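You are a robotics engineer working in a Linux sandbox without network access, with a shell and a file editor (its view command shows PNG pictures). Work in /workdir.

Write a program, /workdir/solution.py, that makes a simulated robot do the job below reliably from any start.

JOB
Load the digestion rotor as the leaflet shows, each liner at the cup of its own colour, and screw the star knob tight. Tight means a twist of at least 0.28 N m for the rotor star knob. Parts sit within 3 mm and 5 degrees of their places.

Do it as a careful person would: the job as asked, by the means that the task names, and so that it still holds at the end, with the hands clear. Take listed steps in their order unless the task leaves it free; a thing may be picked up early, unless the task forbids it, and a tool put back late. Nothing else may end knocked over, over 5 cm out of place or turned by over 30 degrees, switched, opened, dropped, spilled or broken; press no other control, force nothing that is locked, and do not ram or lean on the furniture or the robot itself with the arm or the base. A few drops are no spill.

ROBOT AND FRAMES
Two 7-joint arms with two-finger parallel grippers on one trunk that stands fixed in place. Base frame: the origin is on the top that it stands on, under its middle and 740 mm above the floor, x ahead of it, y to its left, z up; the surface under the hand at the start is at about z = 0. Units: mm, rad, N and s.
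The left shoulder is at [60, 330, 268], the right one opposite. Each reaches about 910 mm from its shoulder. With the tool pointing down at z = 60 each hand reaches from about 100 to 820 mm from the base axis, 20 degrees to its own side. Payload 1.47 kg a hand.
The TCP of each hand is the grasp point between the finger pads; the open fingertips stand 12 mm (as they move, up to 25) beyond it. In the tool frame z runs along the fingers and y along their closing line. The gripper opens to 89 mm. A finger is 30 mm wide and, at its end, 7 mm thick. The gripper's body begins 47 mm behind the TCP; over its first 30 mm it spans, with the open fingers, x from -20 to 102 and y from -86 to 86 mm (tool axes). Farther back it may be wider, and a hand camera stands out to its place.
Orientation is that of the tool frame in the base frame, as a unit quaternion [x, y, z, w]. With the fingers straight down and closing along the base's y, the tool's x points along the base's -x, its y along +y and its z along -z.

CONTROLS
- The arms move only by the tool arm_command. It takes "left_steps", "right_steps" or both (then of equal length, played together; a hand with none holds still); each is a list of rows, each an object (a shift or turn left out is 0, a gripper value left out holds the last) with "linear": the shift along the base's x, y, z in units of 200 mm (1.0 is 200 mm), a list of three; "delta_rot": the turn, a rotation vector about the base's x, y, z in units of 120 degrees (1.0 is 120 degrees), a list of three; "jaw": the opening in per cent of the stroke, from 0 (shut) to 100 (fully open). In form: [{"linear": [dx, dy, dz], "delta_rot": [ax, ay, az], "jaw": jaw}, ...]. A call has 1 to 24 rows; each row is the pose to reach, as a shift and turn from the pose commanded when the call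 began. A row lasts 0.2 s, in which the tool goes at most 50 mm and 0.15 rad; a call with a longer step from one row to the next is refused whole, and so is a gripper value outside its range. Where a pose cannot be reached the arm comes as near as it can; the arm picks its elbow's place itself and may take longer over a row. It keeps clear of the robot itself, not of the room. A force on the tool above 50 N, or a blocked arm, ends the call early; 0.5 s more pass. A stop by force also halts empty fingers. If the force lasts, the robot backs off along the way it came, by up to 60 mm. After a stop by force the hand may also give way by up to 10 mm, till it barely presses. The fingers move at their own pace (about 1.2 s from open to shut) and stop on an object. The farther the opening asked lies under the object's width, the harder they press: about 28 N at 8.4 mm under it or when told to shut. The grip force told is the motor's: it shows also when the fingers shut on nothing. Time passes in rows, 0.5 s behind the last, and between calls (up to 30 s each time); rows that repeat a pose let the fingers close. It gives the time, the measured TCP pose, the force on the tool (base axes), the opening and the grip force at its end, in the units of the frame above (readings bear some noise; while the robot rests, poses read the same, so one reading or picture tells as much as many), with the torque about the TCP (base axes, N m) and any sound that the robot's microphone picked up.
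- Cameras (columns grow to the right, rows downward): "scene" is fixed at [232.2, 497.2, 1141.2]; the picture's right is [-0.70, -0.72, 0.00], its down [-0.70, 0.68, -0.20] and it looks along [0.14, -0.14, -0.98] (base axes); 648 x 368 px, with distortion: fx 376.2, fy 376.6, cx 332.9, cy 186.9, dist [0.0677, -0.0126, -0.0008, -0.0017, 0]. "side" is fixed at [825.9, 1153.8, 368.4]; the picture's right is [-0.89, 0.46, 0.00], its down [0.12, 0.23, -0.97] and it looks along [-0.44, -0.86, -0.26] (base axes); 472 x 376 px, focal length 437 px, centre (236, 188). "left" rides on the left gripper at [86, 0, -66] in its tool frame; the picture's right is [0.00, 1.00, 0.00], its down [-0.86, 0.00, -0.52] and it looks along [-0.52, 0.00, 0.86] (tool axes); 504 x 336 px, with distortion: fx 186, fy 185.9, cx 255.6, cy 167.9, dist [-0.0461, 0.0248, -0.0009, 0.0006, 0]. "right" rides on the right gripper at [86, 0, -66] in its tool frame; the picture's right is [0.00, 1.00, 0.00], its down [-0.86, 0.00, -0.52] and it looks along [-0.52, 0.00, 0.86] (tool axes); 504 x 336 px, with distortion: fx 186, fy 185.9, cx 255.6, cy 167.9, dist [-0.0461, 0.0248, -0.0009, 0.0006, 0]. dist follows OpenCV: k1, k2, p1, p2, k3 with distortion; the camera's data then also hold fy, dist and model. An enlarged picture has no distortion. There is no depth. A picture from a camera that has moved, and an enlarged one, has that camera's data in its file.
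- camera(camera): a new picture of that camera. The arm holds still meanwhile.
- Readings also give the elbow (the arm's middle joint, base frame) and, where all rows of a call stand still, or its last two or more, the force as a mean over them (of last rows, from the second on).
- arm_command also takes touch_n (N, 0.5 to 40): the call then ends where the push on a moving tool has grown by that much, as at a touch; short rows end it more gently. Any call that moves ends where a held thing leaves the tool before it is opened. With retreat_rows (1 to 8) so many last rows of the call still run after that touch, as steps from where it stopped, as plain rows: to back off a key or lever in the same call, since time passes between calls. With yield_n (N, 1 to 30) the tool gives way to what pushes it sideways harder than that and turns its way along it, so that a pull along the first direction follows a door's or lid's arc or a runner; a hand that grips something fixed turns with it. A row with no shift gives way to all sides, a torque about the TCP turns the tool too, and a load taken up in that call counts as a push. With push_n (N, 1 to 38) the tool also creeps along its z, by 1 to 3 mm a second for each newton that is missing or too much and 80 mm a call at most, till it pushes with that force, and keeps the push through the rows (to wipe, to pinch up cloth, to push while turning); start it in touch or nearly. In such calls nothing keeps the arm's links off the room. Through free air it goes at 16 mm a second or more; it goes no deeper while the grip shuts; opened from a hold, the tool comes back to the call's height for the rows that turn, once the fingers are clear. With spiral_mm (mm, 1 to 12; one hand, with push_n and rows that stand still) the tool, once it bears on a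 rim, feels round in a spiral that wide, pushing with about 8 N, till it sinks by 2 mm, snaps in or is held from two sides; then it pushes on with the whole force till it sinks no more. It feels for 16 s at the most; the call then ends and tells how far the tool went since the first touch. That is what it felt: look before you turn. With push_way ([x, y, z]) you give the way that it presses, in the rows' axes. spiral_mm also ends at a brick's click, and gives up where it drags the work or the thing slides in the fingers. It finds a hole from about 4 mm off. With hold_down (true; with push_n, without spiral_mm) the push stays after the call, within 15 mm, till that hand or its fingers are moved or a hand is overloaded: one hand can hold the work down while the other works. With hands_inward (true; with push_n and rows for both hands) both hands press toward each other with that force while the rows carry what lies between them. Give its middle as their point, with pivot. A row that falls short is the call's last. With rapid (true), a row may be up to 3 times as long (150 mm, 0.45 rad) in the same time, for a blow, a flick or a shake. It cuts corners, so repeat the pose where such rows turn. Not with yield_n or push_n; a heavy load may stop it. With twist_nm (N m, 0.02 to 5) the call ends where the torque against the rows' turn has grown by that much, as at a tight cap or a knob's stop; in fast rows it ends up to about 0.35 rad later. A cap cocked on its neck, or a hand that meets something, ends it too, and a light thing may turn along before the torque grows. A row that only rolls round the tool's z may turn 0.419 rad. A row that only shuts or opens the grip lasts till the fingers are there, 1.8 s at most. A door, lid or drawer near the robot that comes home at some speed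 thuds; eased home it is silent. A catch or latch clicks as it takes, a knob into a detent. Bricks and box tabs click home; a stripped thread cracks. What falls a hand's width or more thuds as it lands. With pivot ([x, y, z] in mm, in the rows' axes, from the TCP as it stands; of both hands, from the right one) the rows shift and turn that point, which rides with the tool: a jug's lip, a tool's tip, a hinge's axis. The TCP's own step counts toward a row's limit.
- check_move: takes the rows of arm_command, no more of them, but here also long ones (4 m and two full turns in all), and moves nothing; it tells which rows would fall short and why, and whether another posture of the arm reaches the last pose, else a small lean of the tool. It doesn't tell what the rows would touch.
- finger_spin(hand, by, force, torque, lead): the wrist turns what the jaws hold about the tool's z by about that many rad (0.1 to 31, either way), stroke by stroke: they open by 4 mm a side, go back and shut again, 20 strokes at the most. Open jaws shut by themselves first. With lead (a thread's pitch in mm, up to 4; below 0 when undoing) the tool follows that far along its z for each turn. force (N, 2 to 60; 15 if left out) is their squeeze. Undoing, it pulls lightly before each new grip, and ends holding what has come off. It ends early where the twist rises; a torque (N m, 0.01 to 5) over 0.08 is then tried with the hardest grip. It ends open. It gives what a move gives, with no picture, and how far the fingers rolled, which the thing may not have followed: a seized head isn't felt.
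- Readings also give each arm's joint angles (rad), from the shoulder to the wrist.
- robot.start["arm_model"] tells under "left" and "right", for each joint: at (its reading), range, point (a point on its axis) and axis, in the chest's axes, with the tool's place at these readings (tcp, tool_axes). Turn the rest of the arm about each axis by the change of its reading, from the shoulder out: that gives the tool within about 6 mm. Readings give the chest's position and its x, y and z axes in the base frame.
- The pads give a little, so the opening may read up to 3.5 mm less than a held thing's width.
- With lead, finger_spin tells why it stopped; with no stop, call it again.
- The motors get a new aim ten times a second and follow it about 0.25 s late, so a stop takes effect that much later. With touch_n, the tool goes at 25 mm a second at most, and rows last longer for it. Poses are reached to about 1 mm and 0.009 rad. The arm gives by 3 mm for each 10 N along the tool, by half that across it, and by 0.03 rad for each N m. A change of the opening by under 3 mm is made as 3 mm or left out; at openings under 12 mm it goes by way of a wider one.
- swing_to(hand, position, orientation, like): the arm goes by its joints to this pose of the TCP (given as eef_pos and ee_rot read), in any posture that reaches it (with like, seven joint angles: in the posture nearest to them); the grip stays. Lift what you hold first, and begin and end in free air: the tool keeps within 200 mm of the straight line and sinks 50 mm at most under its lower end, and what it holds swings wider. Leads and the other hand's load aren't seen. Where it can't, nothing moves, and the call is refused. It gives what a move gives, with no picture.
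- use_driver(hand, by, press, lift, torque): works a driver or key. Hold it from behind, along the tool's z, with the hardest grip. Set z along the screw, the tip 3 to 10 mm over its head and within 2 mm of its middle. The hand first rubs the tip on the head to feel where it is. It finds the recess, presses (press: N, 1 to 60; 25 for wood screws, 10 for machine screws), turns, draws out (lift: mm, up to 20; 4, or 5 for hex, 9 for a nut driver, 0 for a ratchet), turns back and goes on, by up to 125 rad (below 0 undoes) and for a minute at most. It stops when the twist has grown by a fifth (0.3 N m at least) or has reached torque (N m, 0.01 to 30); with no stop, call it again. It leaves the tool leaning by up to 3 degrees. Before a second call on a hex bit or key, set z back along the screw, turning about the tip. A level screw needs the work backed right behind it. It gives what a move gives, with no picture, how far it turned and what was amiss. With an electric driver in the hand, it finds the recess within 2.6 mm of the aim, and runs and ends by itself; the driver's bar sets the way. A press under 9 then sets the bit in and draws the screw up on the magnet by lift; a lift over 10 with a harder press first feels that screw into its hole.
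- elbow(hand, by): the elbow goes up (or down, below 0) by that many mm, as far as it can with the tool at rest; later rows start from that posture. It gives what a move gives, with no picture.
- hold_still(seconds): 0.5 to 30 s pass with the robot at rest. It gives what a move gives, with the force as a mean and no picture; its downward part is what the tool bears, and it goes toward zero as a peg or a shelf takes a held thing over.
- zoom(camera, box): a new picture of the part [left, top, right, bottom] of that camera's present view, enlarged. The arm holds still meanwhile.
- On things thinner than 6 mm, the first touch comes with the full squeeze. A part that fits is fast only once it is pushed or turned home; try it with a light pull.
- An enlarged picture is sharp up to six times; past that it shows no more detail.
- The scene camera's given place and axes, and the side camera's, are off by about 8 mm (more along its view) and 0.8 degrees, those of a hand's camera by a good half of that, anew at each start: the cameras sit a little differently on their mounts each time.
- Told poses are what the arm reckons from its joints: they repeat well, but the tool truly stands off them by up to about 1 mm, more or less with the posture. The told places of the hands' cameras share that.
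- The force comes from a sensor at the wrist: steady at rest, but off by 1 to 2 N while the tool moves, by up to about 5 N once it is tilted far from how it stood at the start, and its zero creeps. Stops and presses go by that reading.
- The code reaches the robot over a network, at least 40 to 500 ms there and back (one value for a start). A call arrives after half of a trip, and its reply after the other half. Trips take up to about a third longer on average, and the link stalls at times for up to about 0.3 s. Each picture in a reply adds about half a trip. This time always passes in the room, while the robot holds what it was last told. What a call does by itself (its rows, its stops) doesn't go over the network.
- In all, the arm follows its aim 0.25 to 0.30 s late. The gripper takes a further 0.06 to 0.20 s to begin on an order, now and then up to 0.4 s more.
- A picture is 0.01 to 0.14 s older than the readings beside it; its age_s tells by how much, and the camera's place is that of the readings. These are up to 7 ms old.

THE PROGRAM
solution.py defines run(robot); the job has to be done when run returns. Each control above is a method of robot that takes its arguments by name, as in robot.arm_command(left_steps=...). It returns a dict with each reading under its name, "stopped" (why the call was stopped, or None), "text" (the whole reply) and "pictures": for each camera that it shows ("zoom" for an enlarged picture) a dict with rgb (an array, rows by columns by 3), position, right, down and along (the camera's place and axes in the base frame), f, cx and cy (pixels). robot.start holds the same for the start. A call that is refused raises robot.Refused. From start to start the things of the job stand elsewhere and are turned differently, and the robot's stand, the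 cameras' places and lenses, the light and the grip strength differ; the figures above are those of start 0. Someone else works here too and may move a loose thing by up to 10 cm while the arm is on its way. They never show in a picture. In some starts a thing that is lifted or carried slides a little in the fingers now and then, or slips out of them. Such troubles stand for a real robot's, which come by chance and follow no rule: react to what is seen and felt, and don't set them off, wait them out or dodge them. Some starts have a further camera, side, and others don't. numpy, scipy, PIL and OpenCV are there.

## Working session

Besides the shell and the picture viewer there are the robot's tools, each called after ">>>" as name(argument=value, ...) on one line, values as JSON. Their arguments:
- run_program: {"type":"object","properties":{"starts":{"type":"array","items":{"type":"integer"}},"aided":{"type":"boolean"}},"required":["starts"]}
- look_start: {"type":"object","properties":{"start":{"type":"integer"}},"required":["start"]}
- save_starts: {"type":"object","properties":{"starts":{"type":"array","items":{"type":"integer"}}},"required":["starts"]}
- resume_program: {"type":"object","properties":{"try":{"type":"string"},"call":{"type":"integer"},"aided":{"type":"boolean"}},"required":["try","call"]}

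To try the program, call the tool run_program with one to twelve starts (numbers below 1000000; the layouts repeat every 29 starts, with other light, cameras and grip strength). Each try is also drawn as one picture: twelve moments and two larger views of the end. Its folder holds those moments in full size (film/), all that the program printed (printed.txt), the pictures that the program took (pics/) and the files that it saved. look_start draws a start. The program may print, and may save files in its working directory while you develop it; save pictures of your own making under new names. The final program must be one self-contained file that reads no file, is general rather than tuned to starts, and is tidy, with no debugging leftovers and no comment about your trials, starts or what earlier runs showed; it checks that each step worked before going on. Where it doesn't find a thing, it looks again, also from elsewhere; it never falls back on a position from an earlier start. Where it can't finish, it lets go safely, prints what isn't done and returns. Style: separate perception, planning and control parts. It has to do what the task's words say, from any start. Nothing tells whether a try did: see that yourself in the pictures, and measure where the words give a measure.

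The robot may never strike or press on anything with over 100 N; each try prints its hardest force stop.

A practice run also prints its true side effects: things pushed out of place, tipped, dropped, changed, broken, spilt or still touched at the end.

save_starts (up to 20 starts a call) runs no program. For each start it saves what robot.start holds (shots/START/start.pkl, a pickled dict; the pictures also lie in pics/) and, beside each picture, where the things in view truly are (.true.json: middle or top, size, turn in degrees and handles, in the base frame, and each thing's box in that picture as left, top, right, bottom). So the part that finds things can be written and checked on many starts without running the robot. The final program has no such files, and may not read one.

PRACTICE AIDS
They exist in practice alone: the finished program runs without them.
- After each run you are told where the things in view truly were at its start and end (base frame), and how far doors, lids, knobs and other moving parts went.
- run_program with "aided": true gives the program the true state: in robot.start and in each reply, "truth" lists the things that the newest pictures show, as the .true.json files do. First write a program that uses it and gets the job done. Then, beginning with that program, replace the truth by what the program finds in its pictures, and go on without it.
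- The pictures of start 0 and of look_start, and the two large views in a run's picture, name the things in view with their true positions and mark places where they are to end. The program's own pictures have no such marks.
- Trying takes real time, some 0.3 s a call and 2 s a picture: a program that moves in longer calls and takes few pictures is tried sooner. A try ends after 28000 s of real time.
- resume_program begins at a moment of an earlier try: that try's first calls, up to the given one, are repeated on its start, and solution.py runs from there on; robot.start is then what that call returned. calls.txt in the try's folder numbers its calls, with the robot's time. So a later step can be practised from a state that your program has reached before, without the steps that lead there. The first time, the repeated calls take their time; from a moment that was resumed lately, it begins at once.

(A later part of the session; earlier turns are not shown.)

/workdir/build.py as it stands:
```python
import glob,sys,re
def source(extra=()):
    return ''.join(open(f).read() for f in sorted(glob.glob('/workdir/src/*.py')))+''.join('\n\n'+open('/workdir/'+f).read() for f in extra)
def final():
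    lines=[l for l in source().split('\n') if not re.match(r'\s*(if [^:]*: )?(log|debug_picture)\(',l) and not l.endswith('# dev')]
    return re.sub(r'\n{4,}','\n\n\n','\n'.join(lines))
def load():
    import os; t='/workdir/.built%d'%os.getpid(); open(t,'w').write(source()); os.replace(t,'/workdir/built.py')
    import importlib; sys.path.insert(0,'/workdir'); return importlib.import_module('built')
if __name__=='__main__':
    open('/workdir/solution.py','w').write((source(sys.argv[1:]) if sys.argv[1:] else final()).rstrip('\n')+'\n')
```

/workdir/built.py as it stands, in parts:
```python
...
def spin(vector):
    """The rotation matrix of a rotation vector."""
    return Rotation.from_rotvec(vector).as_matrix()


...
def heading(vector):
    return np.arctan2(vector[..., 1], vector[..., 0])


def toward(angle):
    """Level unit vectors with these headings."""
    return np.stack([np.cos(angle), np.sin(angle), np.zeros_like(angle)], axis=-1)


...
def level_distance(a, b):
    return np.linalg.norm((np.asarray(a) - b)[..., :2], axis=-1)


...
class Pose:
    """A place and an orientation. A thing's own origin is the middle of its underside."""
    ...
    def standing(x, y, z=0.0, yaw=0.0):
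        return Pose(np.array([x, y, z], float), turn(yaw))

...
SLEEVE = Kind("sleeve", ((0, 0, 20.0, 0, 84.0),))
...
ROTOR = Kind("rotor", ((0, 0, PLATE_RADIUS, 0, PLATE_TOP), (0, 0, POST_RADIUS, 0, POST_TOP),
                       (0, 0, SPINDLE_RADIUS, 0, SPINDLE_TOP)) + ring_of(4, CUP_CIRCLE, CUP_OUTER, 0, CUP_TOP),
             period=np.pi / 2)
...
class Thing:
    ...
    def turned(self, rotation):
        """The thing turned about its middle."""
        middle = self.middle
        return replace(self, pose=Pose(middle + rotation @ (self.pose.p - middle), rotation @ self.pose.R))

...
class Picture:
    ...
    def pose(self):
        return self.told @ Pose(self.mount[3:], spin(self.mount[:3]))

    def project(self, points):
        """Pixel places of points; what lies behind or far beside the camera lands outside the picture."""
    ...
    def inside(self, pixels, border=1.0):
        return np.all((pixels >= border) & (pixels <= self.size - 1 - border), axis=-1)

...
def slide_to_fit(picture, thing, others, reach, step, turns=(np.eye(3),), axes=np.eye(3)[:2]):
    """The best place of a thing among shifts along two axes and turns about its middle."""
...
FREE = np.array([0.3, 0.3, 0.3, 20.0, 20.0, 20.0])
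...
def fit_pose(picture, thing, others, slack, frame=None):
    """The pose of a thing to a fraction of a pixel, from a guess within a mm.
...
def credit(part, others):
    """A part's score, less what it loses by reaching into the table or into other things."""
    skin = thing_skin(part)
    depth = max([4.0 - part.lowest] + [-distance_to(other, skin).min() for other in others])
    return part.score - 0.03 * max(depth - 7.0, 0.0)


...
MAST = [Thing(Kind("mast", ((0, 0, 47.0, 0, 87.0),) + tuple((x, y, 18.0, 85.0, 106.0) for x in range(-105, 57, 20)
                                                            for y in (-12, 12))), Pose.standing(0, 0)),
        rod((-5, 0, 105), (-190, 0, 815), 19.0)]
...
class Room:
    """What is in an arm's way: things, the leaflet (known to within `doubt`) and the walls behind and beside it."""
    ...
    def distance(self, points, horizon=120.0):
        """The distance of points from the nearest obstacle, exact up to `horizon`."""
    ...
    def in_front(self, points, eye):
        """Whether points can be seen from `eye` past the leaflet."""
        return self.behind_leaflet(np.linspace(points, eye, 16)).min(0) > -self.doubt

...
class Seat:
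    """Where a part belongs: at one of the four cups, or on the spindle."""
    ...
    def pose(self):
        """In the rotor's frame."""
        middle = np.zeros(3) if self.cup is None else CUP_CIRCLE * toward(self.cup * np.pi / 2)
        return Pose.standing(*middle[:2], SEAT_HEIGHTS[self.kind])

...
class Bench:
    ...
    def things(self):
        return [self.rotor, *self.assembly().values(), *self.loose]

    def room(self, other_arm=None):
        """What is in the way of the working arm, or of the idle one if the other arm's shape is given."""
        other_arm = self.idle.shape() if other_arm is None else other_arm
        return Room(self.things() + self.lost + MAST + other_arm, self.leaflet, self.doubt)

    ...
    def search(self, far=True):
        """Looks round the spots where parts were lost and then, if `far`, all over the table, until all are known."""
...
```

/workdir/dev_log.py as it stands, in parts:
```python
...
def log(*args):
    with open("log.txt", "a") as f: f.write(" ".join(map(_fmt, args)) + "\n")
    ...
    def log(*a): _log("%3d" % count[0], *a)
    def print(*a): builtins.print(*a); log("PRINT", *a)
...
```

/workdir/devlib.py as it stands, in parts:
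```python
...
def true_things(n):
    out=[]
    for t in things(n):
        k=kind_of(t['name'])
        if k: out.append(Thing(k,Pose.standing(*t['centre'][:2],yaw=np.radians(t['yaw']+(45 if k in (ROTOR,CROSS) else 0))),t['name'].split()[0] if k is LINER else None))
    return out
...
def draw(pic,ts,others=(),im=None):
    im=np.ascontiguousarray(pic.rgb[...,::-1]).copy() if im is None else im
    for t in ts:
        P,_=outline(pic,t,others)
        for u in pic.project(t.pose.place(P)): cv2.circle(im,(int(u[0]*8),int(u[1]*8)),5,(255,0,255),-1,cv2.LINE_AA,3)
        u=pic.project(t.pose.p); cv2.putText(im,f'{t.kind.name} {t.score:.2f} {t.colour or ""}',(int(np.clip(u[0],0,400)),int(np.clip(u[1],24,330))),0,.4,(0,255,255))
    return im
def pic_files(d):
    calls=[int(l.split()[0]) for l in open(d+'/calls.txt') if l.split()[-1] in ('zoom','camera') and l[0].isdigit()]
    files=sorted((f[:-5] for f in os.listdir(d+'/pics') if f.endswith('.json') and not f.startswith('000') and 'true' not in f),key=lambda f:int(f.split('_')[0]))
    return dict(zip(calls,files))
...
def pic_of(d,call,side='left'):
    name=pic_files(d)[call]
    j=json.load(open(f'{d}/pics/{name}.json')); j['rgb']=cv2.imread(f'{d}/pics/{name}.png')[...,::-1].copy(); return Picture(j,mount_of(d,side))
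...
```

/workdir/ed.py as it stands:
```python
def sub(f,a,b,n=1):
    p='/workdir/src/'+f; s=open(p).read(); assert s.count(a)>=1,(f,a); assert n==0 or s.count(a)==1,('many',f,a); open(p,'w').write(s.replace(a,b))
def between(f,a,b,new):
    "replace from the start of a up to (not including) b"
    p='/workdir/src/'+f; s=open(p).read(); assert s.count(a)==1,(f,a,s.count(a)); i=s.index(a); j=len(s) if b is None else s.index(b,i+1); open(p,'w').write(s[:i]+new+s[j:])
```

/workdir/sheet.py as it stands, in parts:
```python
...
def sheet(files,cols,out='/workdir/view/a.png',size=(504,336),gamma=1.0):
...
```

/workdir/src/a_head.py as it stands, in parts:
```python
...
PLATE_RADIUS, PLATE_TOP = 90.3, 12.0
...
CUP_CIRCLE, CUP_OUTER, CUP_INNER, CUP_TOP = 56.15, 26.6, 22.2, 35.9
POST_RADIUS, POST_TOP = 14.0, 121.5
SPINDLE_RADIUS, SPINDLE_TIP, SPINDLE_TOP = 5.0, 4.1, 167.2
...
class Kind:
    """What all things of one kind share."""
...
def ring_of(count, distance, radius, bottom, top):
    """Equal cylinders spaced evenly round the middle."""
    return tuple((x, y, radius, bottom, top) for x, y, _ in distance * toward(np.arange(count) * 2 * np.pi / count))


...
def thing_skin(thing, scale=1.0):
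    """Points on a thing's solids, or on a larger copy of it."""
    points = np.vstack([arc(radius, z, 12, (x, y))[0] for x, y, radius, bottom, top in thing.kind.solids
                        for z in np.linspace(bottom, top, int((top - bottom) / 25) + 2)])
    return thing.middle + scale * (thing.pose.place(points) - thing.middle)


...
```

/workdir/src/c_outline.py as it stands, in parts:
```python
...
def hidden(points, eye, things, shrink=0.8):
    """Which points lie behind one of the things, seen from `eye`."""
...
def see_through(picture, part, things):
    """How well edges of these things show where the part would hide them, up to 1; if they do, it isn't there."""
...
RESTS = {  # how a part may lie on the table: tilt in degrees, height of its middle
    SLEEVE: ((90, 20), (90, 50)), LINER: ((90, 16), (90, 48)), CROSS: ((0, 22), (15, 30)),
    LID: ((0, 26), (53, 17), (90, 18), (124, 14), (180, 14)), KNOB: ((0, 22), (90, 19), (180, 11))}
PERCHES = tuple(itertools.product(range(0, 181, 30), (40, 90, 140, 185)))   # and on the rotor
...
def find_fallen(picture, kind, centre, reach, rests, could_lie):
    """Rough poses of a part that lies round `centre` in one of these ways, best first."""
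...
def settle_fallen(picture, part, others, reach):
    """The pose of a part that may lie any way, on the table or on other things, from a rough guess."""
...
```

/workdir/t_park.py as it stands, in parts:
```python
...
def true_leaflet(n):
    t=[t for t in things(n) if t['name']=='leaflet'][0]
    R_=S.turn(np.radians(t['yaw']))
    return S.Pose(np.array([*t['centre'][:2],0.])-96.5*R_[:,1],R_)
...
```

```bash
cd /workdir && sed -n 287,514p src/c_outline.py; cat devlib.py
```

```text
def shown_share(picture, thing, others):
    """The share of a thing's outline that is in the picture and behind none of the others."""
    points = outline(picture, thing, others)[0]
    return picture.inside(picture.project(thing.pose.place(points))).sum() / max(len(outline(picture, thing, [])[0]), 1)


def see_through(picture, part, things):
    """How well edges of these things show where the part would hide them, up to 1; if they do, it isn't there."""
    shifts, best = table_grid((0, 0), 1.5, 0.5, 0.0).reshape(-1, 3), 0.0
    for thing in things:
        points, tangents = outline(picture, thing, [other for other in things if other is not thing])
        places = thing.pose.place(points)
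        behind = hidden(places, picture.pose.p, [part]) & picture.inside(picture.project(places))
        if behind.sum() >= 16:
            best = max(best, edge_scores(picture, thing.pose, points[behind], tangents[behind], shifts, 0.5).max())
    return best


# ---- Finding the loose parts ----------------------------------------------------------

DARK_MIDDLES = {  # each part shows a dark disc in a lighter ring: height, disc radius, ring radii, least contrast
    SLEEVE: (84, 15, 17.5, 21, 0.15), LINER: (104, 11, 13.5, 16.5, 0.1), LID: (19, 7, 12.5, 17, 0.2),
    KNOB: (18, 16, 26, 32, 0.25), CROSS: (8, 36, 78, 92, 0.1)}


def band_colour(picture, liner, others):
    """The colour of a liner's band, or None where the picture doesn't show it."""
    eye = picture.pose.p
    near = heading(liner.pose.inverse().place(eye))
    points = liner.pose.place(np.vstack([arc(16.0, z, 7, middle=near, span=1.2)[0] for z in (90, 93, 96)]))
    points = points[~hidden(points, eye, [liner, *others])]
    rgb = picture.colour(points) if len(points) > 10 else None
    if rgb is None:
        return None
    hue, saturation = hue_and_saturation(rgb)
    gaps = hue_gaps(hue)
    return list(HUES)[gaps.argmin()] if saturation > 0.38 and gaps.min() < 25 else None


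SURFACES = {  # rings (radius, height) on a part, by their colour
    SLEEVE: {"brown": ((20, 8), (20, 30), (20, 54), (20, 76), (18.7, 0), (18.7, 84))},
    LINER: {"white": ((16, 8), (16, 30), (16, 54), (16, 78), (8, 0)), "band": ((16, 90), (16, 96))},
    LID: {"white": ((15, 8), (15, 13), (18, 10.5), (12.5, 3), (7, 0)), "black": ((9, 19), (9, 24), (4, 28))},
    KNOB: {"black": ((14, 8), (14, 21), (19, 14)), "brass": ((8, 0), (10, 2.5)),
           "no brass": ((5, 21), (8, 21), (11, 21))},
    CROSS: {"blue": ((15, 30), (15, 0), (24, 20))}}


def surface_shares(picture, thing):
    """For each colour that a part turns to the camera, the share of that surface which shows it."""
    table = np.median(picture.rgb[::8, ::8].mean(2))
    shares = {}
    for name, rings in SURFACES[thing.kind].items():
        points = thing.pose.place(np.vstack([arc(radius, z, 16)[0] for radius, z in rings]))
        rays = unit(points - picture.pose.p)
        facing = distance_to(thing, points + 2.4 * rays) < -1.1
        pixels = picture.project(points[facing & ~hidden(points - 3.0 * rays, picture.pose.p, [thing], -1.0)])
        if picture.inside(pixels).sum() > 3:
            rgb = sample(picture.rgb, pixels[picture.inside(pixels)])
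            (hue, saturation), light = hue_and_saturation(rgb), rgb.mean(1) / table
            brass = (25 < hue) & (hue < 60) & (saturation > 0.35)
            right = {"brown": (12 < hue) & (hue < 44) & (saturation > 0.35),
                     "white": (saturation < 0.25) & (light > 0.85),
                     "band": (hue_gaps(hue) < [14, 9, 25, 20]).any(1) & (saturation > 0.38),
                     "black": light < 0.65,
                     "blue": (170 < hue) & (hue < 250) & (saturation > 0.15) & (light < 0.9),
                     "brass": brass, "no brass": ~brass | (light < 0.5)}
            shares[name] = right[name].mean()
    return shares


def surface_match(picture, thing):
    """The share of a part's surface that has the right colour, for the colour that does worst."""
    return min(surface_shares(picture, thing).values(), default=0.0)


def coloured_like(picture, thing):
    """Whether a thing's surfaces have the colours of its kind."""
    def shade(radius, z):
        rgb = picture.colour(thing.pose.place(arc(radius, z, 24)[0]))
        return (np.nan,) * 3 if rgb is None else (*hue_and_saturation(rgb), rgb.mean() + 5)

    if thing.kind is KNOB and surface_shares(picture, thing).get("no brass", 1.0) < 0.9:
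        return False   # its brass hub shows: it lies upside down
    if thing.toppled:
        return surface_match(picture, thing) > 0.5
    if thing.kind is SLEEVE:
        return any(12 < hue < 48 and saturation > 0.3 for hue, saturation, _ in (shade(18.7, 84), shade(15.0, 84)))
    if thing.kind is LINER:
        _, saturation, light = shade(14.8, 104)
        return saturation < 0.33 and light > 1.1 * shade(10.5, 104)[2] and light > 0.85 * shade(24, 104)[2]
    if thing.kind is LID:
        _, saturation, light = shade(15.0, 13)
        return saturation < 0.33 and light > 1.5 * shade(4.0, 28)[2] and light > 0.8 * shade(26, 0)[2]
    if thing.kind is KNOB:
        _, saturation, light = shade(12.0, 21)
        return saturation < 0.35 and 1.35 * light < shade(33, 10)[2]
    hue, saturation, light = shade(15.0, 30)
    return 170 < hue < 250 and saturation > 0.1 and 1.15 * light < shade(85, 0)[2]


def find_parts(picture, kinds, centre, reach, others, could_stand):
    """Parts of these kinds that stand on the table round `centre`, best first."""
    step, found = 2.5, []
    light = picture.smooth(0.6 * picture.scale(np.array([centre[0], centre[1], 50.0]))).mean(2)
    for kind in kinds:
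        height, disc, inner, outer, least = DARK_MIDDLES[kind]
        grid = table_grid(centre, reach + outer, step, height)
        pixels = picture.project(grid)
        contrast = cv2.filter2D(sample(light, np.clip(pixels, 0, picture.size - 1)), -1,
                                ring_kernel(step, (0, disc, -1.0), (inner, outer, 1.0)))
        peaks = (contrast == cv2.dilate(contrast, np.ones((9, 9)))) & (contrast > least) & picture.inside(pixels, 4)
        spots, strengths = grid[peaks], contrast[peaks]
        plausible = could_stand(spots * [1, 1, 0]) & ~hidden(spots, picture.pose.p, others)
        plausible &= level_distance(spots, centre) <= reach
        for spot in spots[plausible][np.argsort(-strengths[plausible])][:25]:
            part = Thing(kind, Pose.standing(spot[0], spot[1]))
            part = settle(picture, part, others, {CROSS: 21.0, KNOB: 7.5}.get(kind, 4.5), any_yaw=True)
            if part.score > 0.2 and coloured_like(picture, part):
                found.append(part)
    found.sort(key=lambda part: -part.score)
    eye, distinct = picture.pose.p, []
    for part in found:
        if not hidden(part.pose.place([part.kind.height * 0.9 * UP]), eye, distinct, -3.0)[0]:
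            distinct.append(replace(part, colour=band_colour(picture, part, others) if part.kind is LINER else None))
    return distinct


def credit(part, others):
    """A part's score, less what it loses by reaching into the table or into other things."""
    skin = thing_skin(part)
    depth = max([4.0 - part.lowest] + [-distance_to(other, skin).min() for other in others])
    return part.score - 0.03 * max(depth - 7.0, 0.0)


def settle_standing(picture, part, others, rotor):
    """The best fit of a part on the table or on the rotor's plate, in line with where it seems to stand."""
    ray, fits = part.top - picture.pose.p, [replace(part, score=0.0)]
    for floor in (0.0, PLATE_FLOOR):
        guess = part.shifted(floor * ray / ray[2])
        over_plate = level_distance(guess.pose.p, rotor.pose.p) < PLATE_RADIUS + 8
        if over_plate == (floor == PLATE_FLOOR):
            fit = fit_pose(picture, settle(picture, guess, others, 7.5, any_yaw=True), others, STANDING)
            fits.append(replace(fit, score=credit(fit, others)))
    return best_scoring(fits)


# ---- Finding parts that have fallen ---------------------------------------------------

RESTS = {  # how a part may lie on the table: tilt in degrees, height of its middle
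    SLEEVE: ((90, 20), (90, 50)), LINER: ((90, 16), (90, 48)), CROSS: ((0, 22), (15, 30)),
    LID: ((0, 26), (53, 17), (90, 18), (124, 14), (180, 14)), KNOB: ((0, 22), (90, 19), (180, 11))}
PERCHES = tuple(itertools.product(range(0, 181, 30), (40, 90, 140, 185)))   # and on the rotor
TILE = 80.0


def tilted_turns(kind, tilt, step):
    """Orientations with this tilt, between which no point of a part moves by more than a few steps."""
    angle = 2.5 * step / np.hypot(kind.height / 2, kind.radius)
    azimuths = np.linspace(0, 2 * np.pi, int(2 * np.pi * np.sin(tilt) / angle) + 1, endpoint=False)
    twists = np.arange(0, kind.period, angle) if kind is CROSS else [kind.period / 2]
    return [turn(azimuth) @ spin([0.0, tilt, 0.0]) @ turn(twist) for azimuth in azimuths for twist in twists]


def find_fallen(picture, kind, centre, reach, rests, could_lie):
    """Rough poses of a part that lies round `centre` in one of these ways, best first."""
    step = 2.7 if kind.small else 4.0
    shifts = table_grid((0, 0), TILE / 2 - step / 2, step, 0.0).reshape(-1, 3)
    tiles = table_grid(centre, TILE * (reach // TILE), TILE, 0.0).reshape(-1, 3)
    found = []
    for tile, (tilt, height) in itertools.product(tiles[level_distance(tiles, centre) <= reach], rests):
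        middle = tile + height * UP
        free = shifts[picture.inside(picture.project(middle + shifts), 6) & could_lie(middle + shifts)]
        if len(free) == 0 or kind is SLEEVE and tilt > 90 or kind is CROSS and tilt > 60:
            continue
        for R in tilted_turns(kind, np.radians(tilt), step):
            part = Thing(kind, Pose(middle - R @ (kind.height / 2 * UP), R))
            scores = outline_scores(picture, part, [], free, step)
            found.append(replace(part.shifted(free[scores.argmax()]), score=float(scores.max())))
    found.sort(key=lambda part: -part.score)
    found = [replace(part, score=part.score * surface_match(picture, part)) for part in found[:600]]
    hints = []
    for part in sorted(found, key=lambda part: -part.score):
        alike = [hint for hint in hints if np.linalg.norm(hint.middle - part.middle) < 25]
        if part.score > 0.17 and len(alike) < 2 and all(hint.pose.R[:, 2] @ part.pose.R[:, 2] < 0.85 for hint in alike):
            hints.append(part)
    return hints


def settle_at_rest(picture, part, others):
    """The best fit of a part that rests on the table, in line with where the picture shows it."""
    def on_table(part):
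        ray = part.middle - picture.pose.p
        return part.shifted(-part.lowest * ray / ray[2])

    if part.kind.small:   # quite different poses of these look much alike, so all are tried
        guesses = [part.tipped(np.radians(tilt)).turned(turn(yaw))
                   for tilt, _ in RESTS[part.kind] for yaw in np.arange(36) * np.pi / 18]
        part = best_scoring(slide_to_fit(picture, on_table(guess), others, 7.5, 1.5) for guess in guesses)
    elif abs(off_square := wrap(part.pose.tilt, np.pi / 2)) < 0.3:
        part = part.tipped(part.pose.tilt - off_square).facing(UP)
    return settle(picture, on_table(part), others, 4.5)


def settle_fallen(picture, part, others, reach):
    """The pose of a part that may lie any way, on the table or on other things, from a rough guess."""
    eye, across = picture.pose.p, picture.pose.R.T[:2]
    for step in (4.0, 3.0, 2.0, 1.5, 1.0, 0.7)[int(part.kind.small):]:
        angle = 1.5 * step / part.ball[1]
        tilts = -angle, 0, angle
        twists = tilts if part.kind.period else (0,)
        turns = [spin(part.pose.R @ vector) for vector in itertools.product(tilts, tilts, twists)]
        guesses = [part.shifted(depth * unit(part.middle - eye)) for depth in (-5 * step, 0, 5 * step)]
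        part = max((slide_to_fit(picture, guess, others, reach, step, turns, across) for guess in guesses),
                   key=lambda found: credit(found, others))
        reach = step
    free = fit_pose(picture, part, others, FREE)
    lying = settle_at_rest(picture, free, others)
    as_good = credit(lying, others) > credit(free, others) - 0.07 and shown_share(picture, lying, others) > 0.4
    part = lying if as_good else free
    return replace(part.facing(UP), score=credit(part, others))


def find_again(picture, part, others, reach):
    """A part that doesn't stand on the table: as it was last seen if that still fits well, or else nearby."""
    same = fit_pose(picture, settle(picture, part, others, 3.0), others, HELD)
    same = replace(same, score=credit(same, others))
    return same if same.score > 0.65 else best_scoring([same, settle_fallen(picture, part, others, reach)])
import build; build.load()
from built import *
import json,pickle,glob,os
from truth import things,start
from sheet import sheet
np.set_printoptions(precision=2,suppress=True,linewidth=170)
def kind_of(name):
    for k in (LID,SLEEVE,CROSS,KNOB,LINER):
        if name.endswith(k.name): return k
    return ROTOR if name=='digestion rotor' else None
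def true_things(n):
    out=[]
    for t in things(n):
        k=kind_of(t['name'])
        if k: out.append(Thing(k,Pose.standing(*t['centre'][:2],yaw=np.radians(t['yaw']+(45 if k in (ROTOR,CROSS) else 0))),t['name'].split()[0] if k is LINER else None))
    return out
def true_leaflet(n):
    l=[x for x in things(n) if x['name']=='leaflet']
    if not l: return Pose.standing(505,255,yaw=-np.pi/2)
    a=np.radians(l[0]['yaw']); return Pose(np.array(l[0]['centre'][:2]+[0])-96.5*turn(a)[:,1],turn(a))
def draw(pic,ts,others=(),im=None):
    im=np.ascontiguousarray(pic.rgb[...,::-1]).copy() if im is None else im
    for t in ts:
        P,_=outline(pic,t,others)
        for u in pic.project(t.pose.place(P)): cv2.circle(im,(int(u[0]*8),int(u[1]*8)),5,(255,0,255),-1,cv2.LINE_AA,3)
        u=pic.project(t.pose.p); cv2.putText(im,f'{t.kind.name} {t.score:.2f} {t.colour or ""}',(int(np.clip(u[0],0,400)),int(np.clip(u[1],24,330))),0,.4,(0,255,255))
    return im
def pic_files(d):
    calls=[int(l.split()[0]) for l in open(d+'/calls.txt') if l.split()[-1] in ('zoom','camera') and l[0].isdigit()]
    files=sorted((f[:-5] for f in os.listdir(d+'/pics') if f.endswith('.json') and not f.startswith('000') and 'true' not in f),key=lambda f:int(f.split('_')[0]))
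    return dict(zip(calls,files))
def mount_of(d,side):
    import re
    r=np.zeros(6)
    for l in open(d+'/log.txt'):
        m=re.search(r'calibration %s \[(.*?)\] \[(.*?)\]'%side,l)
        if m: r=np.concatenate([np.array(m.group(1).split(),float)*1e-3,np.array(m.group(2).split(),float)])
    return r
def pic_of(d,call,side='left'):
    name=pic_files(d)[call]
    j=json.load(open(f'{d}/pics/{name}.json')); j['rgb']=cv2.imread(f'{d}/pics/{name}.png')[...,::-1].copy(); return Picture(j,mount_of(d,side))
CAM_IN_TOOL=None
def tool_of(pic,n=0,side='left'):
    s=start(n); t=Pose(np.array(s[side+'_eef_pos']),Rotation.from_quat(s[side+'_ee_rot']).as_matrix())
    return t.inverse()@Picture(s['pictures'][side]).told
```

```bash
cd /workdir && ls shots | tr '\n' ' ' | grep -o "33[0-9]\|340" | tr '\n' ' '; cat truth.py | head -30; cat sheet.py
```

```text
337 import json,glob,pickle,os
import numpy as np
def things(n):
    out=[]
    for f in sorted(glob.glob(f'/workdir/shots/{n}/pics/*.true.json')):
        for t in json.load(open(f))['things']:
            if not any(o['name']==t['name'] and o['centre']==t['centre'] for o in out): out.append(t)
    return out
def start(n): return pickle.load(open(f'/workdir/shots/{n}/start.pkl','rb'))
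import cv2,numpy as np,sys
def sheet(files,cols,out='/workdir/view/a.png',size=(504,336),gamma=1.0):
    ims=[]
    for f in files:
        im=cv2.imread(f) if isinstance(f,str) else f
        s=min(size[0]/im.shape[1],size[1]/im.shape[0])
        if abs(s-1)>0.02 or s<1: im=cv2.resize(im,None,fx=s,fy=s,interpolation=cv2.INTER_AREA)
        t=np.zeros((size[1],size[0],3),np.uint8); im=im[:size[1],:size[0]]; t[:im.shape[0],:im.shape[1]]=(255*(im/255.)**gamma).astype(np.uint8)
        if isinstance(f,str): cv2.putText(t,f.split('/')[-1][:-4],(4,14),0,.5,(255,0,255))
        ims.append(t)
    while len(ims)%cols: ims.append(ims[0]*0)
    cv2.imwrite(out,np.vstack([np.hstack(ims[i:i+cols]) for i in range(0,len(ims),cols)]))
if __name__=='__main__': sheet(sys.argv[3:],int(sys.argv[2]),'/workdir/view/'+sys.argv[1]+'.png')
```

>>> save_starts(starts=[333,335,340])

```text
shots/333: start.pkl, pics/000_scene.true.json, pics/000_right.true.json, pics/000_left.true.json, pics/000_side.true.json
shots/335: start.pkl, pics/000_scene.true.json, pics/000_right.true.json, pics/000_left.true.json, pics/000_side.true.json
shots/340: start.pkl, pics/000_scene.true.json, pics/000_right.true.json, pics/000_left.true.json, pics/000_side.true.json
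```

```bash
cd /workdir && cat > leanlib.py <<'E'
from devlib import *
import re
def events(d):
    n=int(d.split('start')[-1]); T=true_things(n); R=[t for t in T if t.kind is ROTOR][0]
    lines=[l.rstrip() for l in open(d+'/log.txt')]
    seated=[]; side=None; out=[]; ev=None; files=pic_files(d)
    for l in lines:
        w=l.split()
        if not w or not w[0].isdigit(): continue
        c=int(w[0])
        if len(w)>2 and w[1]=='arrived': side=w[2]
        if m:=re.search(r'seated sleeve at the (\w+) cup',l): seated.append(m.group(1))
        if m:=re.search(r'LEAN (-?\d+) \S+ \[(.*?)\]',l):
            mid=np.array(m.group(2).split(),float)-[0,0,1.2]
            cups=[(R.pose@Seat(SLEEVE,i).pose).p for i in range(4)]
            cup=min(cups,key=lambda p:level_distance(p,mid)); h=heading(mid-cup)
            part=Thing(SLEEVE,Pose.standing(*mid[:2],mid[2]-42)).turned(spin(np.radians(36)*toward(h+np.pi/2)))
            others=[R]+[Thing(SLEEVE,R.pose@Seat(SLEEVE,["green","blue","red","yellow"].index(s)).pose) for s in set(seated)]
            ev=dict(d=d,call=c,part=part,others=others,rest=[t for t in T if t.kind not in (ROTOR,SLEEVE)],views=[],rotor=R); out.append(ev)
        if ev and w[1]=='gripped': ev=None
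        if ev and c in files and (w[1]=='found' and w[2]=='sleeve' and float(l.split(']')[1].split()[0])>1 or w[1] in('review','confirm')):
            ev['views'].append((c,side,w[1],l))
    return out
ALL=[e for d in sorted(glob.glob('runs/074_start*')) for e in events(d)]
E
cat > t_lean.py <<'E'
from leanlib import *
ims=[]
for e in ALL:
    print(e['d'],e['call'],e['part'].middle,len(e['views']))
    k=0
    for c,side,what,l in e['views']:
        if what=='found' and float(l.split(']')[1].split()[1])<0.58: continue
        p=pic_of(e['d'],c,side)
        s=fit_pose(p,slide_to_fit(p,e['part'],e['others'],3,0.5,[spin(v) for v in itertools.product((-.04,0,.04),(-.04,0,.04),(0,))],p.pose.R.T[:2]),e['others'],FREE)
        print('   ',l[:105].ljust(105),'| true fit %.2f'%s.score,s.middle-e['part'].middle,'%.0f'%np.degrees(s.pose.tilt),'credit %.2f'%credit(s,e['others']))
        k+=1
        if k<3: ims.append(draw(p,[s],e['others']))
        if k>=5: break
sheet(ims,4,size=(378,252))
E
python3 t_lean.py
```

```text
runs/074_start333 103 [ 378.72 -179.47   64.5 ] 10
    120 found sleeve [ 378.77 -178.53   66.25] 69.33 0.69 None True True 0.20                                 | true fit 0.94 [ 0.76  0.6  -1.28] 40 credit 0.61
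    125 review fallen sleeve [ 361.41 -181.58   55.55] [-17.36  -3.06 -10.71] 51.50 0.66                      | true fit 0.90 [ 3.35 -0.31 -2.92] 36 credit 0.71
    130 confirm sleeve 0.51 [-3.54 -3.61  0.31] 0.86                                                          | true fit 0.95 [ 1.41  0.69 -1.31] 40 credit 0.63
    134 review fallen sleeve [ 359.   -183.3    56.35] [-2.4  -1.71  0.8 ] 51.44 0.68                         | true fit 0.96 [ 1.39  0.74 -1.26] 40 credit 0.64
    138 review fallen sleeve [ 361.06 -183.21   55.19] [ 2.05  0.09 -1.16] 50.86 0.76                         | true fit 0.80 [ 1.35  2.53 -2.86] 39 credit 0.49
runs/074_start333 214 [ 407.95 -215.44   64.5 ] 22
    230 found sleeve [ 408.24 -217.4    68.09] 75.90 0.61 None True True 0.28                                 | true fit 0.89 [ 0.59 -0.51 -1.59] 36 credit 0.63
    236 review fallen sleeve [ 409.29 -221.51   53.53] [  1.05  -4.11 -14.56] 80.42 0.43                      | true fit 0.88 [ 0.33 -0.44  0.15] 36 credit 0.63
    251 found sleeve [ 411.68 -220.91   44.96] 40.34 0.61 None True True 0.03                                 | true fit 0.91 [ 0.25 -0.79  0.17] 36 credit 0.65
    255 review fallen sleeve [ 414.37 -225.9    46.3 ] [ 2.69 -4.99  1.34] 31.04 0.57                         | true fit 0.92 [ 0.26 -0.73  0.07] 36 credit 0.66
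    260 confirm sleeve 0.50 [-5.14 -2.8   0.15] 0.82                                                          | true fit 0.86 [ 0.42 -0.71 -0.07] 35 credit 0.61
runs/074_start335 110 [357.89 158.9   64.5 ] 3
    126 found sleeve [381.24  89.06  20.  ] 90.00 0.74 None True True 0.00                                    | true fit 0.09 [ 2.2  -1.96 -3.19] 39 credit -0.18
    151 review fallen sleeve [380.33  89.32  19.76] [-0.91  0.26 -0.24] 90.03 0.79                            | true fit 0.09 [-1.77  1.03  0.94] 35 credit -0.19
    155 confirm sleeve 0.84 [ 0.27  0.2  -0.15] 1.00                                                          | true fit 0.04 [-3.64 -1.86 -0.94] 36 credit -0.28
runs/074_start335 255 [402.9  228.05  64.5 ] 69
    271 found sleeve [404.   226.79  65.94] 74.83 0.62 None True True 0.29                                    | true fit 0.57 [ 1.01 -1.75  1.43] 35 credit 0.32
    276 review fallen sleeve [394.53 207.07  55.94] [ -9.47 -19.72  -9.99] 55.48 0.49                         | true fit 0.43 [ 0.39 -0.68 -3.68] 36 credit 0.18
    302 found sleeve [404.37 230.9   43.53] 36.87 0.58 None True True 0.07                                    | true fit 0.44 [ 2.76 -0.1  -0.52] 39 credit 0.15
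    305 found sleeve [405.76 226.67  66.36] 41.58 0.58 None True True 0.19                                    | true fit 0.47 [ 2.75 -0.59 -1.23] 39 credit 0.16
    312 found sleeve [405.24 225.62  63.92] 78.58 0.60 None True True 0.34                                    | true fit 0.52 [ 2.34 -0.41 -2.98] 38 credit 0.24
runs/074_start337 103 [369.81  83.07  64.5 ] 6
    123 found sleeve [371.52  81.29  65.64] 39.39 0.70 None True True 0.03                                    | true fit 0.97 [ 1.1  -1.82 -1.03] 38 credit 0.67
    128 review fallen sleeve [371.22  81.19  63.51] [-0.3  -0.1  -2.13] 38.18 0.64                            | true fit 0.94 [ 1.43 -1.87 -0.91] 38 credit 0.62
    132 confirm sleeve 0.93 [-0.03 -0.33 -0.03] 0.95                                                          | true fit 0.92 [ 1.39 -2.21 -1.04] 38 credit 0.61
runs/074_start337 182 [430.21 165.4   64.5 ] 13
    218 found sleeve [432.52 165.21  64.72] 36.93 0.65 None True True 0.04                                    | true fit 0.94 [ 2.22 -0.14 -0.05] 37 credit 0.65
    222 review fallen sleeve [431.58 165.87  63.22] [-0.94  0.66 -1.5 ] 36.57 0.68                            | true fit 0.94 [ 1.4   0.5  -1.23] 37 credit 0.68
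    226 confirm sleeve 0.91 [-0.32 -0.31  0.35] 0.94                                                          | true fit 0.89 [ 1.03  0.17 -0.96] 37 credit 0.63
runs/074_start340 109 [ 312.98 -109.1    64.5 ] 3
    126 found sleeve [ 315.01 -109.99   65.7 ] 74.53 0.63 None True True 0.40                                 | true fit 0.86 [ 0.35  1.58 -2.58] 39 credit 0.58
    130 review fallen sleeve [ 312.69 -107.15   58.37] [-2.32  2.84 -7.32] 87.70 0.56                         | true fit 0.88 [ 0.44  1.38 -2.05] 39 credit 0.59
    135 confirm sleeve 0.41 [-0.07  0.61  0.91] 1.00                                                          | true fit 0.85 [ 0.69  1.49 -1.32] 39 credit 0.56
runs/074_start340 243 [ 381.81 -194.04   64.5 ] 8
    259 found sleeve [ 382.44 -192.58   60.73] 88.65 0.59 None True True 0.38                                 | true fit 0.97 [-0.43  0.45 -2.52] 40 credit 0.67
    260 found sleeve [ 382.61 -196.77   59.52] 71.15 0.61 None True True 0.23                                 | true fit 0.97 [-0.45  0.38 -2.47] 40 credit 0.67
    265 review fallen sleeve [ 376.37 -183.43   69.17] [-6.24 13.34  9.65] 54.39 0.87                         | true fit 0.95 [ 1.11  0.16 -0.51] 40 credit 0.65
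    268 review fallen sleeve [ 376.42 -184.09   69.65] [ 0.05 -0.66  0.48] 54.54 0.78                         | true fit 0.97 [-0.    0.65 -0.97] 40 credit 0.66
    282 review fallen sleeve [ 386.23 -195.42   44.59] [  9.8  -11.33 -25.06] 42.01 0.70                      | true fit 0.97 [ 0.54  0.14 -3.43] 40 credit 0.70
```

View /workdir/view/a.png

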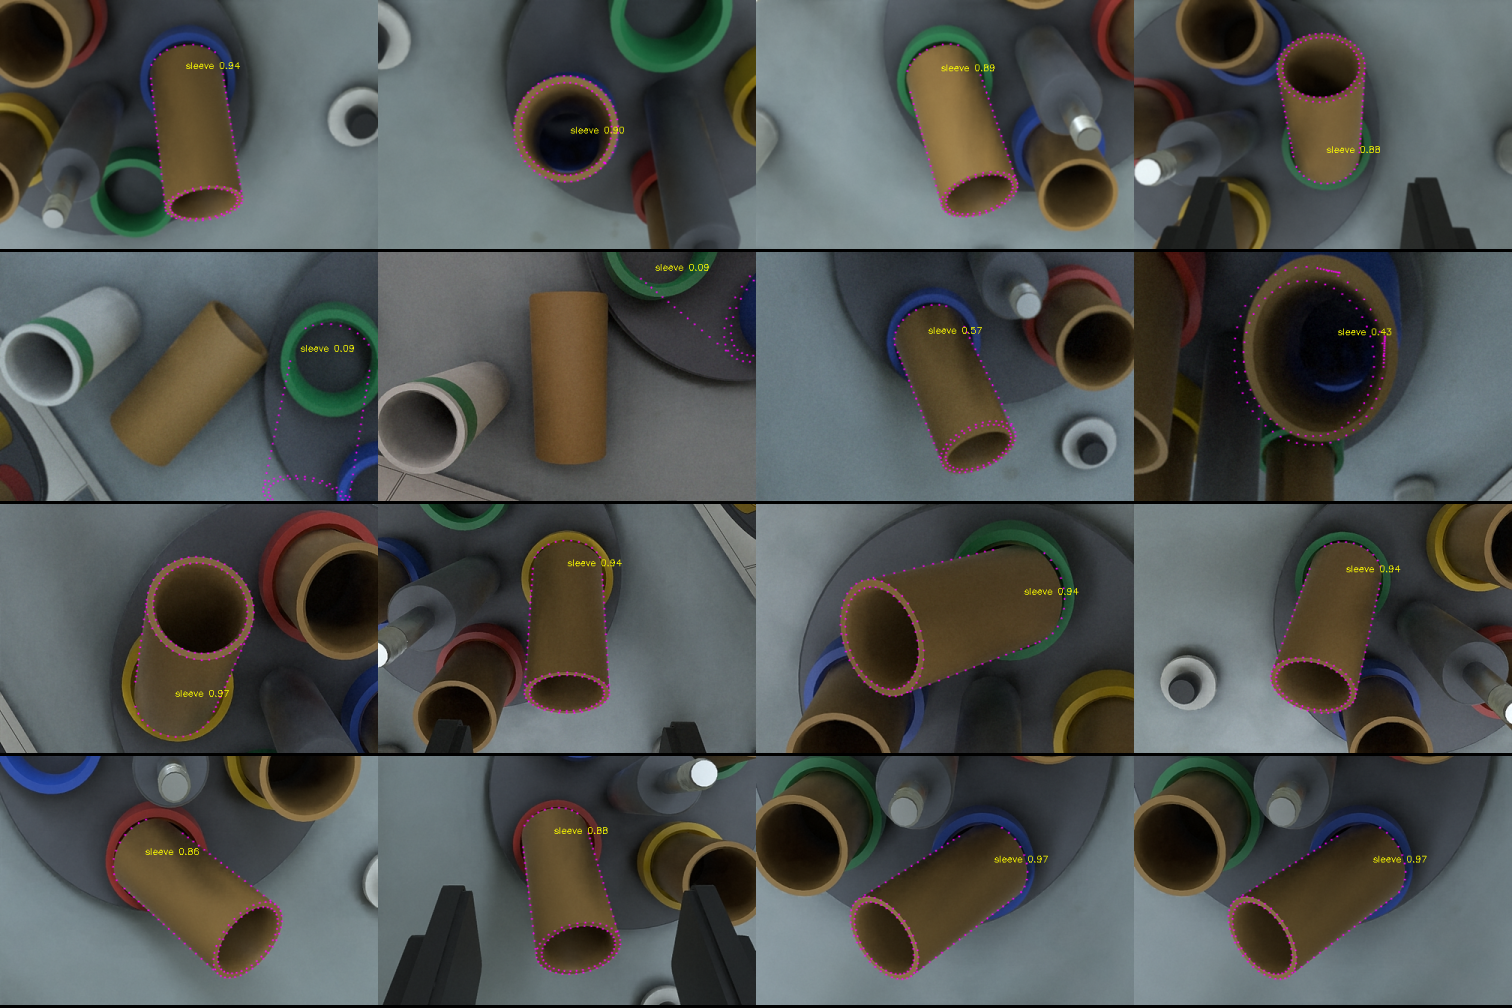

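```bash
cd /workdir && sed -n 112,180p src/a_head.py; grep -n "def distance_to" -A14 src/*.py
```

```text
def stacked(poses):
    """The places and the orientations of poses, as two arrays."""
    return np.array([pose.p for pose in poses]), np.array([pose.R for pose in poses])


@dataclass(frozen=True, eq=False)
class Kind:
    """What all things of one kind share."""
    name: str
    solids: tuple        # upright cylinders: x, y, radius, bottom, top
    period: float = 0.0  # the turn after which it looks the same; 0 for a round thing

    @property
    def height(self):
        return max(solid[4] for solid in self.solids)

    @property
    def long(self):
        """Whether it is a tube, which topples more easily than it rights itself."""
        return self.height > 2 * self.radius

    @property
    def small(self):
        """Whether it fits between the open fingers whichever way it lies."""
        return max(self.height, 2 * self.radius) < 50

    @property
    def radius(self):
        return max(np.hypot(solid[0], solid[1]) + solid[2] for solid in self.solids)


def ring_of(count, distance, radius, bottom, top):
    """Equal cylinders spaced evenly round the middle."""
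    return tuple((x, y, radius, bottom, top) for x, y, _ in distance * toward(np.arange(count) * 2 * np.pi / count))


SLEEVE = Kind("sleeve", ((0, 0, 20.0, 0, 84.0),))
LINER = Kind("liner", ((0, 0, 16.0, 0, 104.0),))
LID = Kind("lid", ((0, 0, 12.5, 0, 8.0), (0, 0, 18.0, 8.0, 13.0), (0, 0, 9.0, 13.0, 28.0)))
CROSS = Kind("cross", ((0, 0, 24.0, 0, 30.0),) + ring_of(4, CUP_CIRCLE, 19.0, 0, 10) + ring_of(4, 31.0, 11.0, 0, 10),
             period=np.pi / 2)
KNOB = Kind("knob", ((0, 0, 10.0, 0, 8.0), (0, 0, 18.5, 8.0, 21.0)) + ring_of(5, 13.4, 8.5, 8.0, 21.0),
            period=2 * np.pi / 5)
ROTOR = Kind("rotor", ((0, 0, PLATE_RADIUS, 0, PLATE_TOP), (0, 0, POST_RADIUS, 0, POST_TOP),
                       (0, 0, SPINDLE_RADIUS, 0, SPINDLE_TOP)) + ring_of(4, CUP_CIRCLE, CUP_OUTER, 0, CUP_TOP),
             period=np.pi / 2)
KIT = {SLEEVE: 4, LINER: 4, LID: 4, CROSS: 1, KNOB: 1}


@dataclass(eq=False)
class Thing:
    kind: Kind
    pose: Pose
    colour: str = None
    score: float = 0.0

    @property
    def top(self):
        return self.pose.place(self.kind.height * UP)

    @property
    def middle(self):
        return self.pose.place(self.kind.height / 2 * UP)

    @property
    def lowest(self):
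        """The height of its lowest point."""
        return min(self.pose.place([x, y, z])[2] - radius * np.sin(self.pose.tilt)
                   for x, y, radius, *ends in self.kind.solids for z in ends)
src/a_head.py:238:def distance_to(thing, points):
src/a_head.py-239-    """The distance of points from a thing; below 0 inside it."""
src/a_head.py-240-    local = (points - thing.pose.p) @ thing.pose.R
src/a_head.py-241-    distance = np.full(points.shape[:-1], np.inf)
src/a_head.py-242-    for x, y, radius, bottom, top in thing.kind.solids:
src/a_head.py-243-        aside = np.hypot(local[..., 0] - x, local[..., 1] - y) - radius
src/a_head.py-244-        above = np.maximum(bottom - local[..., 2], local[..., 2] - top)
src/a_head.py-245-        outside = np.hypot(np.maximum(aside, 0), np.maximum(above, 0))
src/a_head.py-246-        distance = np.minimum(distance, outside + np.minimum(np.maximum(aside, above), 0))
src/a_head.py-247-    return distance
src/a_head.py-248-
src/a_head.py-249-
src/a_head.py-250-def carried(frame, things):
src/a_head.py-251-    """Things with poses in some frame, now in the frame that this one is given in."""
src/a_head.py-252-    return [replace(thing, pose=frame @ thing.pose) for thing in things]
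```

```bash
cd /workdir && python3 - <<'E'
from ed import *
sub('a_head.py','''ROTOR = Kind("rotor", ((0, 0, PLATE_RADIUS, 0, PLATE_TOP), (0, 0, POST_RADIUS, 0, POST_TOP),
                       (0, 0, SPINDLE_RADIUS, 0, SPINDLE_TOP)) + ring_of(4, CUP_CIRCLE, CUP_OUTER, 0, CUP_TOP),
             period=np.pi / 2)
''','''PLATE_AND_POST = Kind("plate and post", ((0, 0, PLATE_RADIUS, 0, PLATE_TOP), (0, 0, POST_RADIUS, 0, POST_TOP),
                                         (0, 0, SPINDLE_RADIUS, 0, SPINDLE_TOP)))
ROTOR = Kind("rotor", PLATE_AND_POST.solids + ring_of(4, CUP_CIRCLE, CUP_OUTER, 0, CUP_TOP), period=np.pi / 2)
''')
sub('c_outline.py','''    """A part's score, less what it loses by reaching into the table or into other things."""
    skin = thing_skin(part)
''','''    """A part's score, less what it loses by reaching into the table or into other things, save the hollow cups."""
    skin = thing_skin(part)
    others = [replace(other, kind=PLATE_AND_POST) if other.kind is ROTOR else other for other in others]
''')
E
cat > t_lean2.py <<'E'
from leanlib import *
import time,sys
from multiprocessing import Pool
def job(e):
    out=[]
    d=e['d']; files=pic_files(d); lines=[l for l in open(d+'/log.txt') if l.split() and l.split()[0].isdigit()]
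    first=e['views'][0][0]; last=e['views'][-1][0]
    side=e['views'][0][1]
    searches=sorted({int(l.split()[0]) for l in lines if 'fallen? sleeve' in l and first-1<=int(l.split()[0])<=last})
    searches=[c for c in searches if c-1 not in searches][:3]
    others=e['others']; room=Room(others+e['rest']+MAST,true_leaflet(int(d.split('start')[-1])),6.)
    for c in searches:
        p=pic_of(d,c,side); eye=p.pose.p
        could=lambda m:(room.distance(m,30.)>5)&~hidden(m,eye,room.things)&room.in_front(m,eye)
        hints=find_fallen(p,SLEEVE,e['rotor'].pose.p,240.,RESTS[SLEEVE],could)[:4]+find_fallen(p,SLEEVE,e['rotor'].pose.p,120.,PERCHES,could)[:4]
        closes=[v[0] for v in e['views'] if v[2]=='found' and c<v[0]<=c+8]
        for h in hints:
            # a close-up of that round that holds the hint
            ps=[pic_of(d,k,side) for k in closes]
            ps=[q for q in ps if q.inside(q.project(thing_skin(h))).mean()>0.9 and np.linalg.norm(q.pose.p-eye)<1] or [p]
            t=time.time(); s=settle_fallen(ps[0],h,others+e['rest'],8.)
            out.append('   %d hint %s %3.0f %.2f -> err %s %3.0f score %.2f %s see %.2f %.1fs'%(c,(h.middle-e['part'].middle).round(),np.degrees(h.pose.tilt),h.score,(s.middle-e['part'].middle).round(),np.degrees(np.arccos(s.pose.R[:,2]@e['part'].pose.R[:,2])),s.score,'ADMIT' if s.score>.6 else '',see_through(ps[0],s,others),time.time()-t))
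            if s.score>.6: break
    return '%s %d\n'%(d,e['call'])+'\n'.join(out)
def j(i): return job(ALL[i])
if __name__=='__main__':
    with Pool(4) as P:
        for r in P.map(j,range(len(ALL))): print(r)
E
nproc; time python3 t_lean2.py
```

```text
2
runs/074_start333 103
   119 hint [  2.  -4. -14.]  90 0.61 -> err [-3.  2.  5.]  45 score 0.66 ADMIT see 0.30 0.9s
   152 hint [  2.   4. -14.]  90 0.70 -> err [ 2.  1. -5.]  49 score 0.58  see 0.28 1.0s
   152 hint [  2.   4. -14.]  90 0.67 -> err [ 3.  2. -6.]  46 score 0.58  see 0.30 1.1s
   152 hint [ 14.  12. -44.]  90 0.57 -> err [ 4.  2. -9.]  40 score 0.55  see 0.28 1.0s
   152 hint [ 14.  12. -44.]  90 0.50 -> err [  4.   4. -15.]  47 score 0.51  see 0.22 1.0s
   152 hint [ 14.   8. -24.]  30 0.73 -> err [ 1.  1. -3.]   5 score 0.95 ADMIT see 0.07 1.2s
runs/074_start333 214
   229 hint [  1.   0. -14.]  90 0.66 -> err [ 2.  1. -5.]  36 score 0.65 ADMIT see 0.30 1.0s
   246 hint [  5.   0. -14.]  90 0.52 -> err [ 13.  -6. -44.] 125 score 0.43  see 0.29 1.0s
   246 hint [  1.  -4. -14.]  90 0.41 -> err [ 13.  -5. -44.]  55 score 0.41  see 0.26 1.1s
   246 hint [-19.  36. -14.]  90 0.32 -> err [ -5.  38. -44.]  66 score 0.27  see 0.00 1.0s
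   246 hint [-95. -32. -14.]  90 0.31 -> err [-80. -46. -31.] 103 score -0.03  see 0.89 0.9s
   246 hint [ 13.   8. -24.]  30 0.67 -> err [ 0. -1. -0.]   3 score 0.89 ADMIT see 0.10 1.2s
   269 hint [  1.   0. -14.]  90 0.45 -> err [  7.  -4. -27.] 115 score 0.41  see 0.35 1.0s
   269 hint [  5.  -4. -14.]  90 0.45 -> err [ 11.  -4. -44.]  55 score 0.38  see 0.26 1.1s
   269 hint [-19.  36. -14.]  90 0.38 -> err [ -4.  38. -44.]  65 score 0.41  see 0.00 1.0s
   269 hint [-19.  36. -14.]  90 0.35 -> err [ -4.  38. -44.]  65 score 0.33  see 0.00 0.9s
   269 hint [ 13.   8. -24.]  30 0.64 -> err [ 0. -0.  0.]   3 score 0.91 ADMIT see 0.16 1.2s
runs/074_start335 110
   125 hint [ 25. -70. -44.]  90 0.70 -> err [ 23. -70. -44.]  61 score 0.75 ADMIT see 0.00 1.1s
runs/074_start335 255
   270 hint [  4.   1. -14.]  90 0.62 -> err [ 2. -1.  0.]  41 score 0.61 ADMIT see 0.33 1.1s
   285 hint [  4.  -3. -14.]  90 0.51 -> err [ 10.  -7. -44.]  57 score 0.41  see 0.12 1.0s
   285 hint [  4.  -3. -14.]  90 0.49 -> err [ 10.  -7. -44.]  57 score 0.37  see 0.11 1.1s
   285 hint [ 24.  -7. -44.]  90 0.27 -> err [ 13. -12. -39.] 116 score 0.42  see 0.33 1.0s
   285 hint [-116.  -43.  -14.]  90 0.26 -> err [-116.  -57.  -49.] 102 score 0.51  see 0.00 0.9s
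   285 hint [ 12.   5. -24.]  30 0.71 -> err [ 3. -1. -4.]   6 score 0.79 ADMIT see 0.07 1.1s
   297 hint [  0.   1. -14.]  90 0.56 -> err [ -2.  -2. -44.]  54 score 0.34  see 0.18 1.0s
   297 hint [  0.   1. -14.]  90 0.54 -> err [ -2.   2. -44.]  54 score 0.38  see 0.11 1.0s
   297 hint [ -4.  13. -44.]  90 0.35 -> err [  2.   2. -18.]  50 score 0.42  see 0.29 1.0s
   297 hint [ -4.  13. -44.]  90 0.34 -> err [ -2.   1. -44.]  54 score 0.39  see 0.18 1.0s
   297 hint [  4.   9. -24.]  30 0.68 -> err [ 2.  0. -3.]   6 score 0.80 ADMIT see 0.09 1.1s
runs/074_start337 103
   118 hint [  2.  -2. -14.]  90 0.31 -> err [ -0.  -2. -44.] 125 score 0.42  see 0.10 1.0s
   118 hint [  6.  -2. -14.]  90 0.29 -> err [  1.   0. -44.]  54 score 0.44  see 0.05 1.0s
   118 hint [-26.  22. -14.]  90 0.29 -> err [-27.  19. -24.] 105 score 0.19  see 0.51 1.0s
   118 hint [-26.  22. -14.]  90 0.28 -> err [-27.  19. -44.]  70 score 0.16  see 0.54 1.1s
   118 hint [-18.  18. -24.]  30 0.63 -> err [-14.   3. -22.]  23 score 0.57  see 0.13 1.1s
   118 hint [ 34. 158. -24.]  60 0.61 -> err [ 22. 136. -20.]  28 score 0.24  see 0.00 1.1s
   118 hint [ -6. -14. -24.]  30 0.57 -> err [ 1. -2. -1.]   4 score 0.84 ADMIT see 0.10 1.2s
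runs/074_start337 182
   200 hint [-30.  20. -14.]  90 0.42 -> err [-25.  20. -44.]  68 score 0.29  see 0.53 1.0s
   200 hint [-30.  20. -14.]  90 0.40 -> err [-26.  22. -44.] 114 score 0.28  see 0.53 1.0s
   200 hint [  2.  12. -14.]  90 0.37 -> err [  1.   9. -21.]  51 score 0.46  see 0.13 1.0s
   200 hint [  2.  12. -14.]  90 0.33 -> err [  3.  -2. -44.]  54 score 0.42  see 0.19 1.0s
   200 hint [ -6.  16. -24.]   0 0.79 -> err [ -5.  23. -22.]  36 score 0.56  see 0.05 1.1s
   200 hint [-2.  8. 26.]  30 0.64 -> err [ 2.  0. -0.]   4 score 0.97 ADMIT see 0.01 0.9s
   212 hint [ -2.  -0. -14.]  90 0.65 -> err [-0. -1. -8.]  51 score 0.55  see 0.27 0.5s
   212 hint [ -2.  -0. -14.]  90 0.64 -> err [-1. -0. -9.]  38 score 0.53  see 0.27 0.5s
   212 hint [-18.   4. -44.]  90 0.31 -> err [ 1. -1. -5.]  42 score 0.52  see 0.29 0.5s
   212 hint [-18.   4. -44.]  90 0.30 -> err [-0. -1. -9.]  44 score 0.54  see 0.29 0.5s
   212 hint [-10.   8. -24.]  30 0.63 -> err [ 1.  0. -1.]   4 score 0.94 ADMIT see 0.02 0.6s
runs/074_start340 109
   125 hint [  3.   3. -14.]  90 0.68 -> err [ 3. -3.  4.]  49 score 0.59  see 0.46 0.9s
   125 hint [  3.   3. -14.]  90 0.64 -> err [-1.  3. -9.]  40 score 0.61 ADMIT see 0.24 1.0s
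runs/074_start340 243
   258 hint [  2.   0. -14.]  90 0.69 -> err [  1.  -3. -14.]  35 score 0.61 ADMIT see 0.26 0.5s
real	1m46.592s
user	3m25.925s
sys	0m0.444s
```

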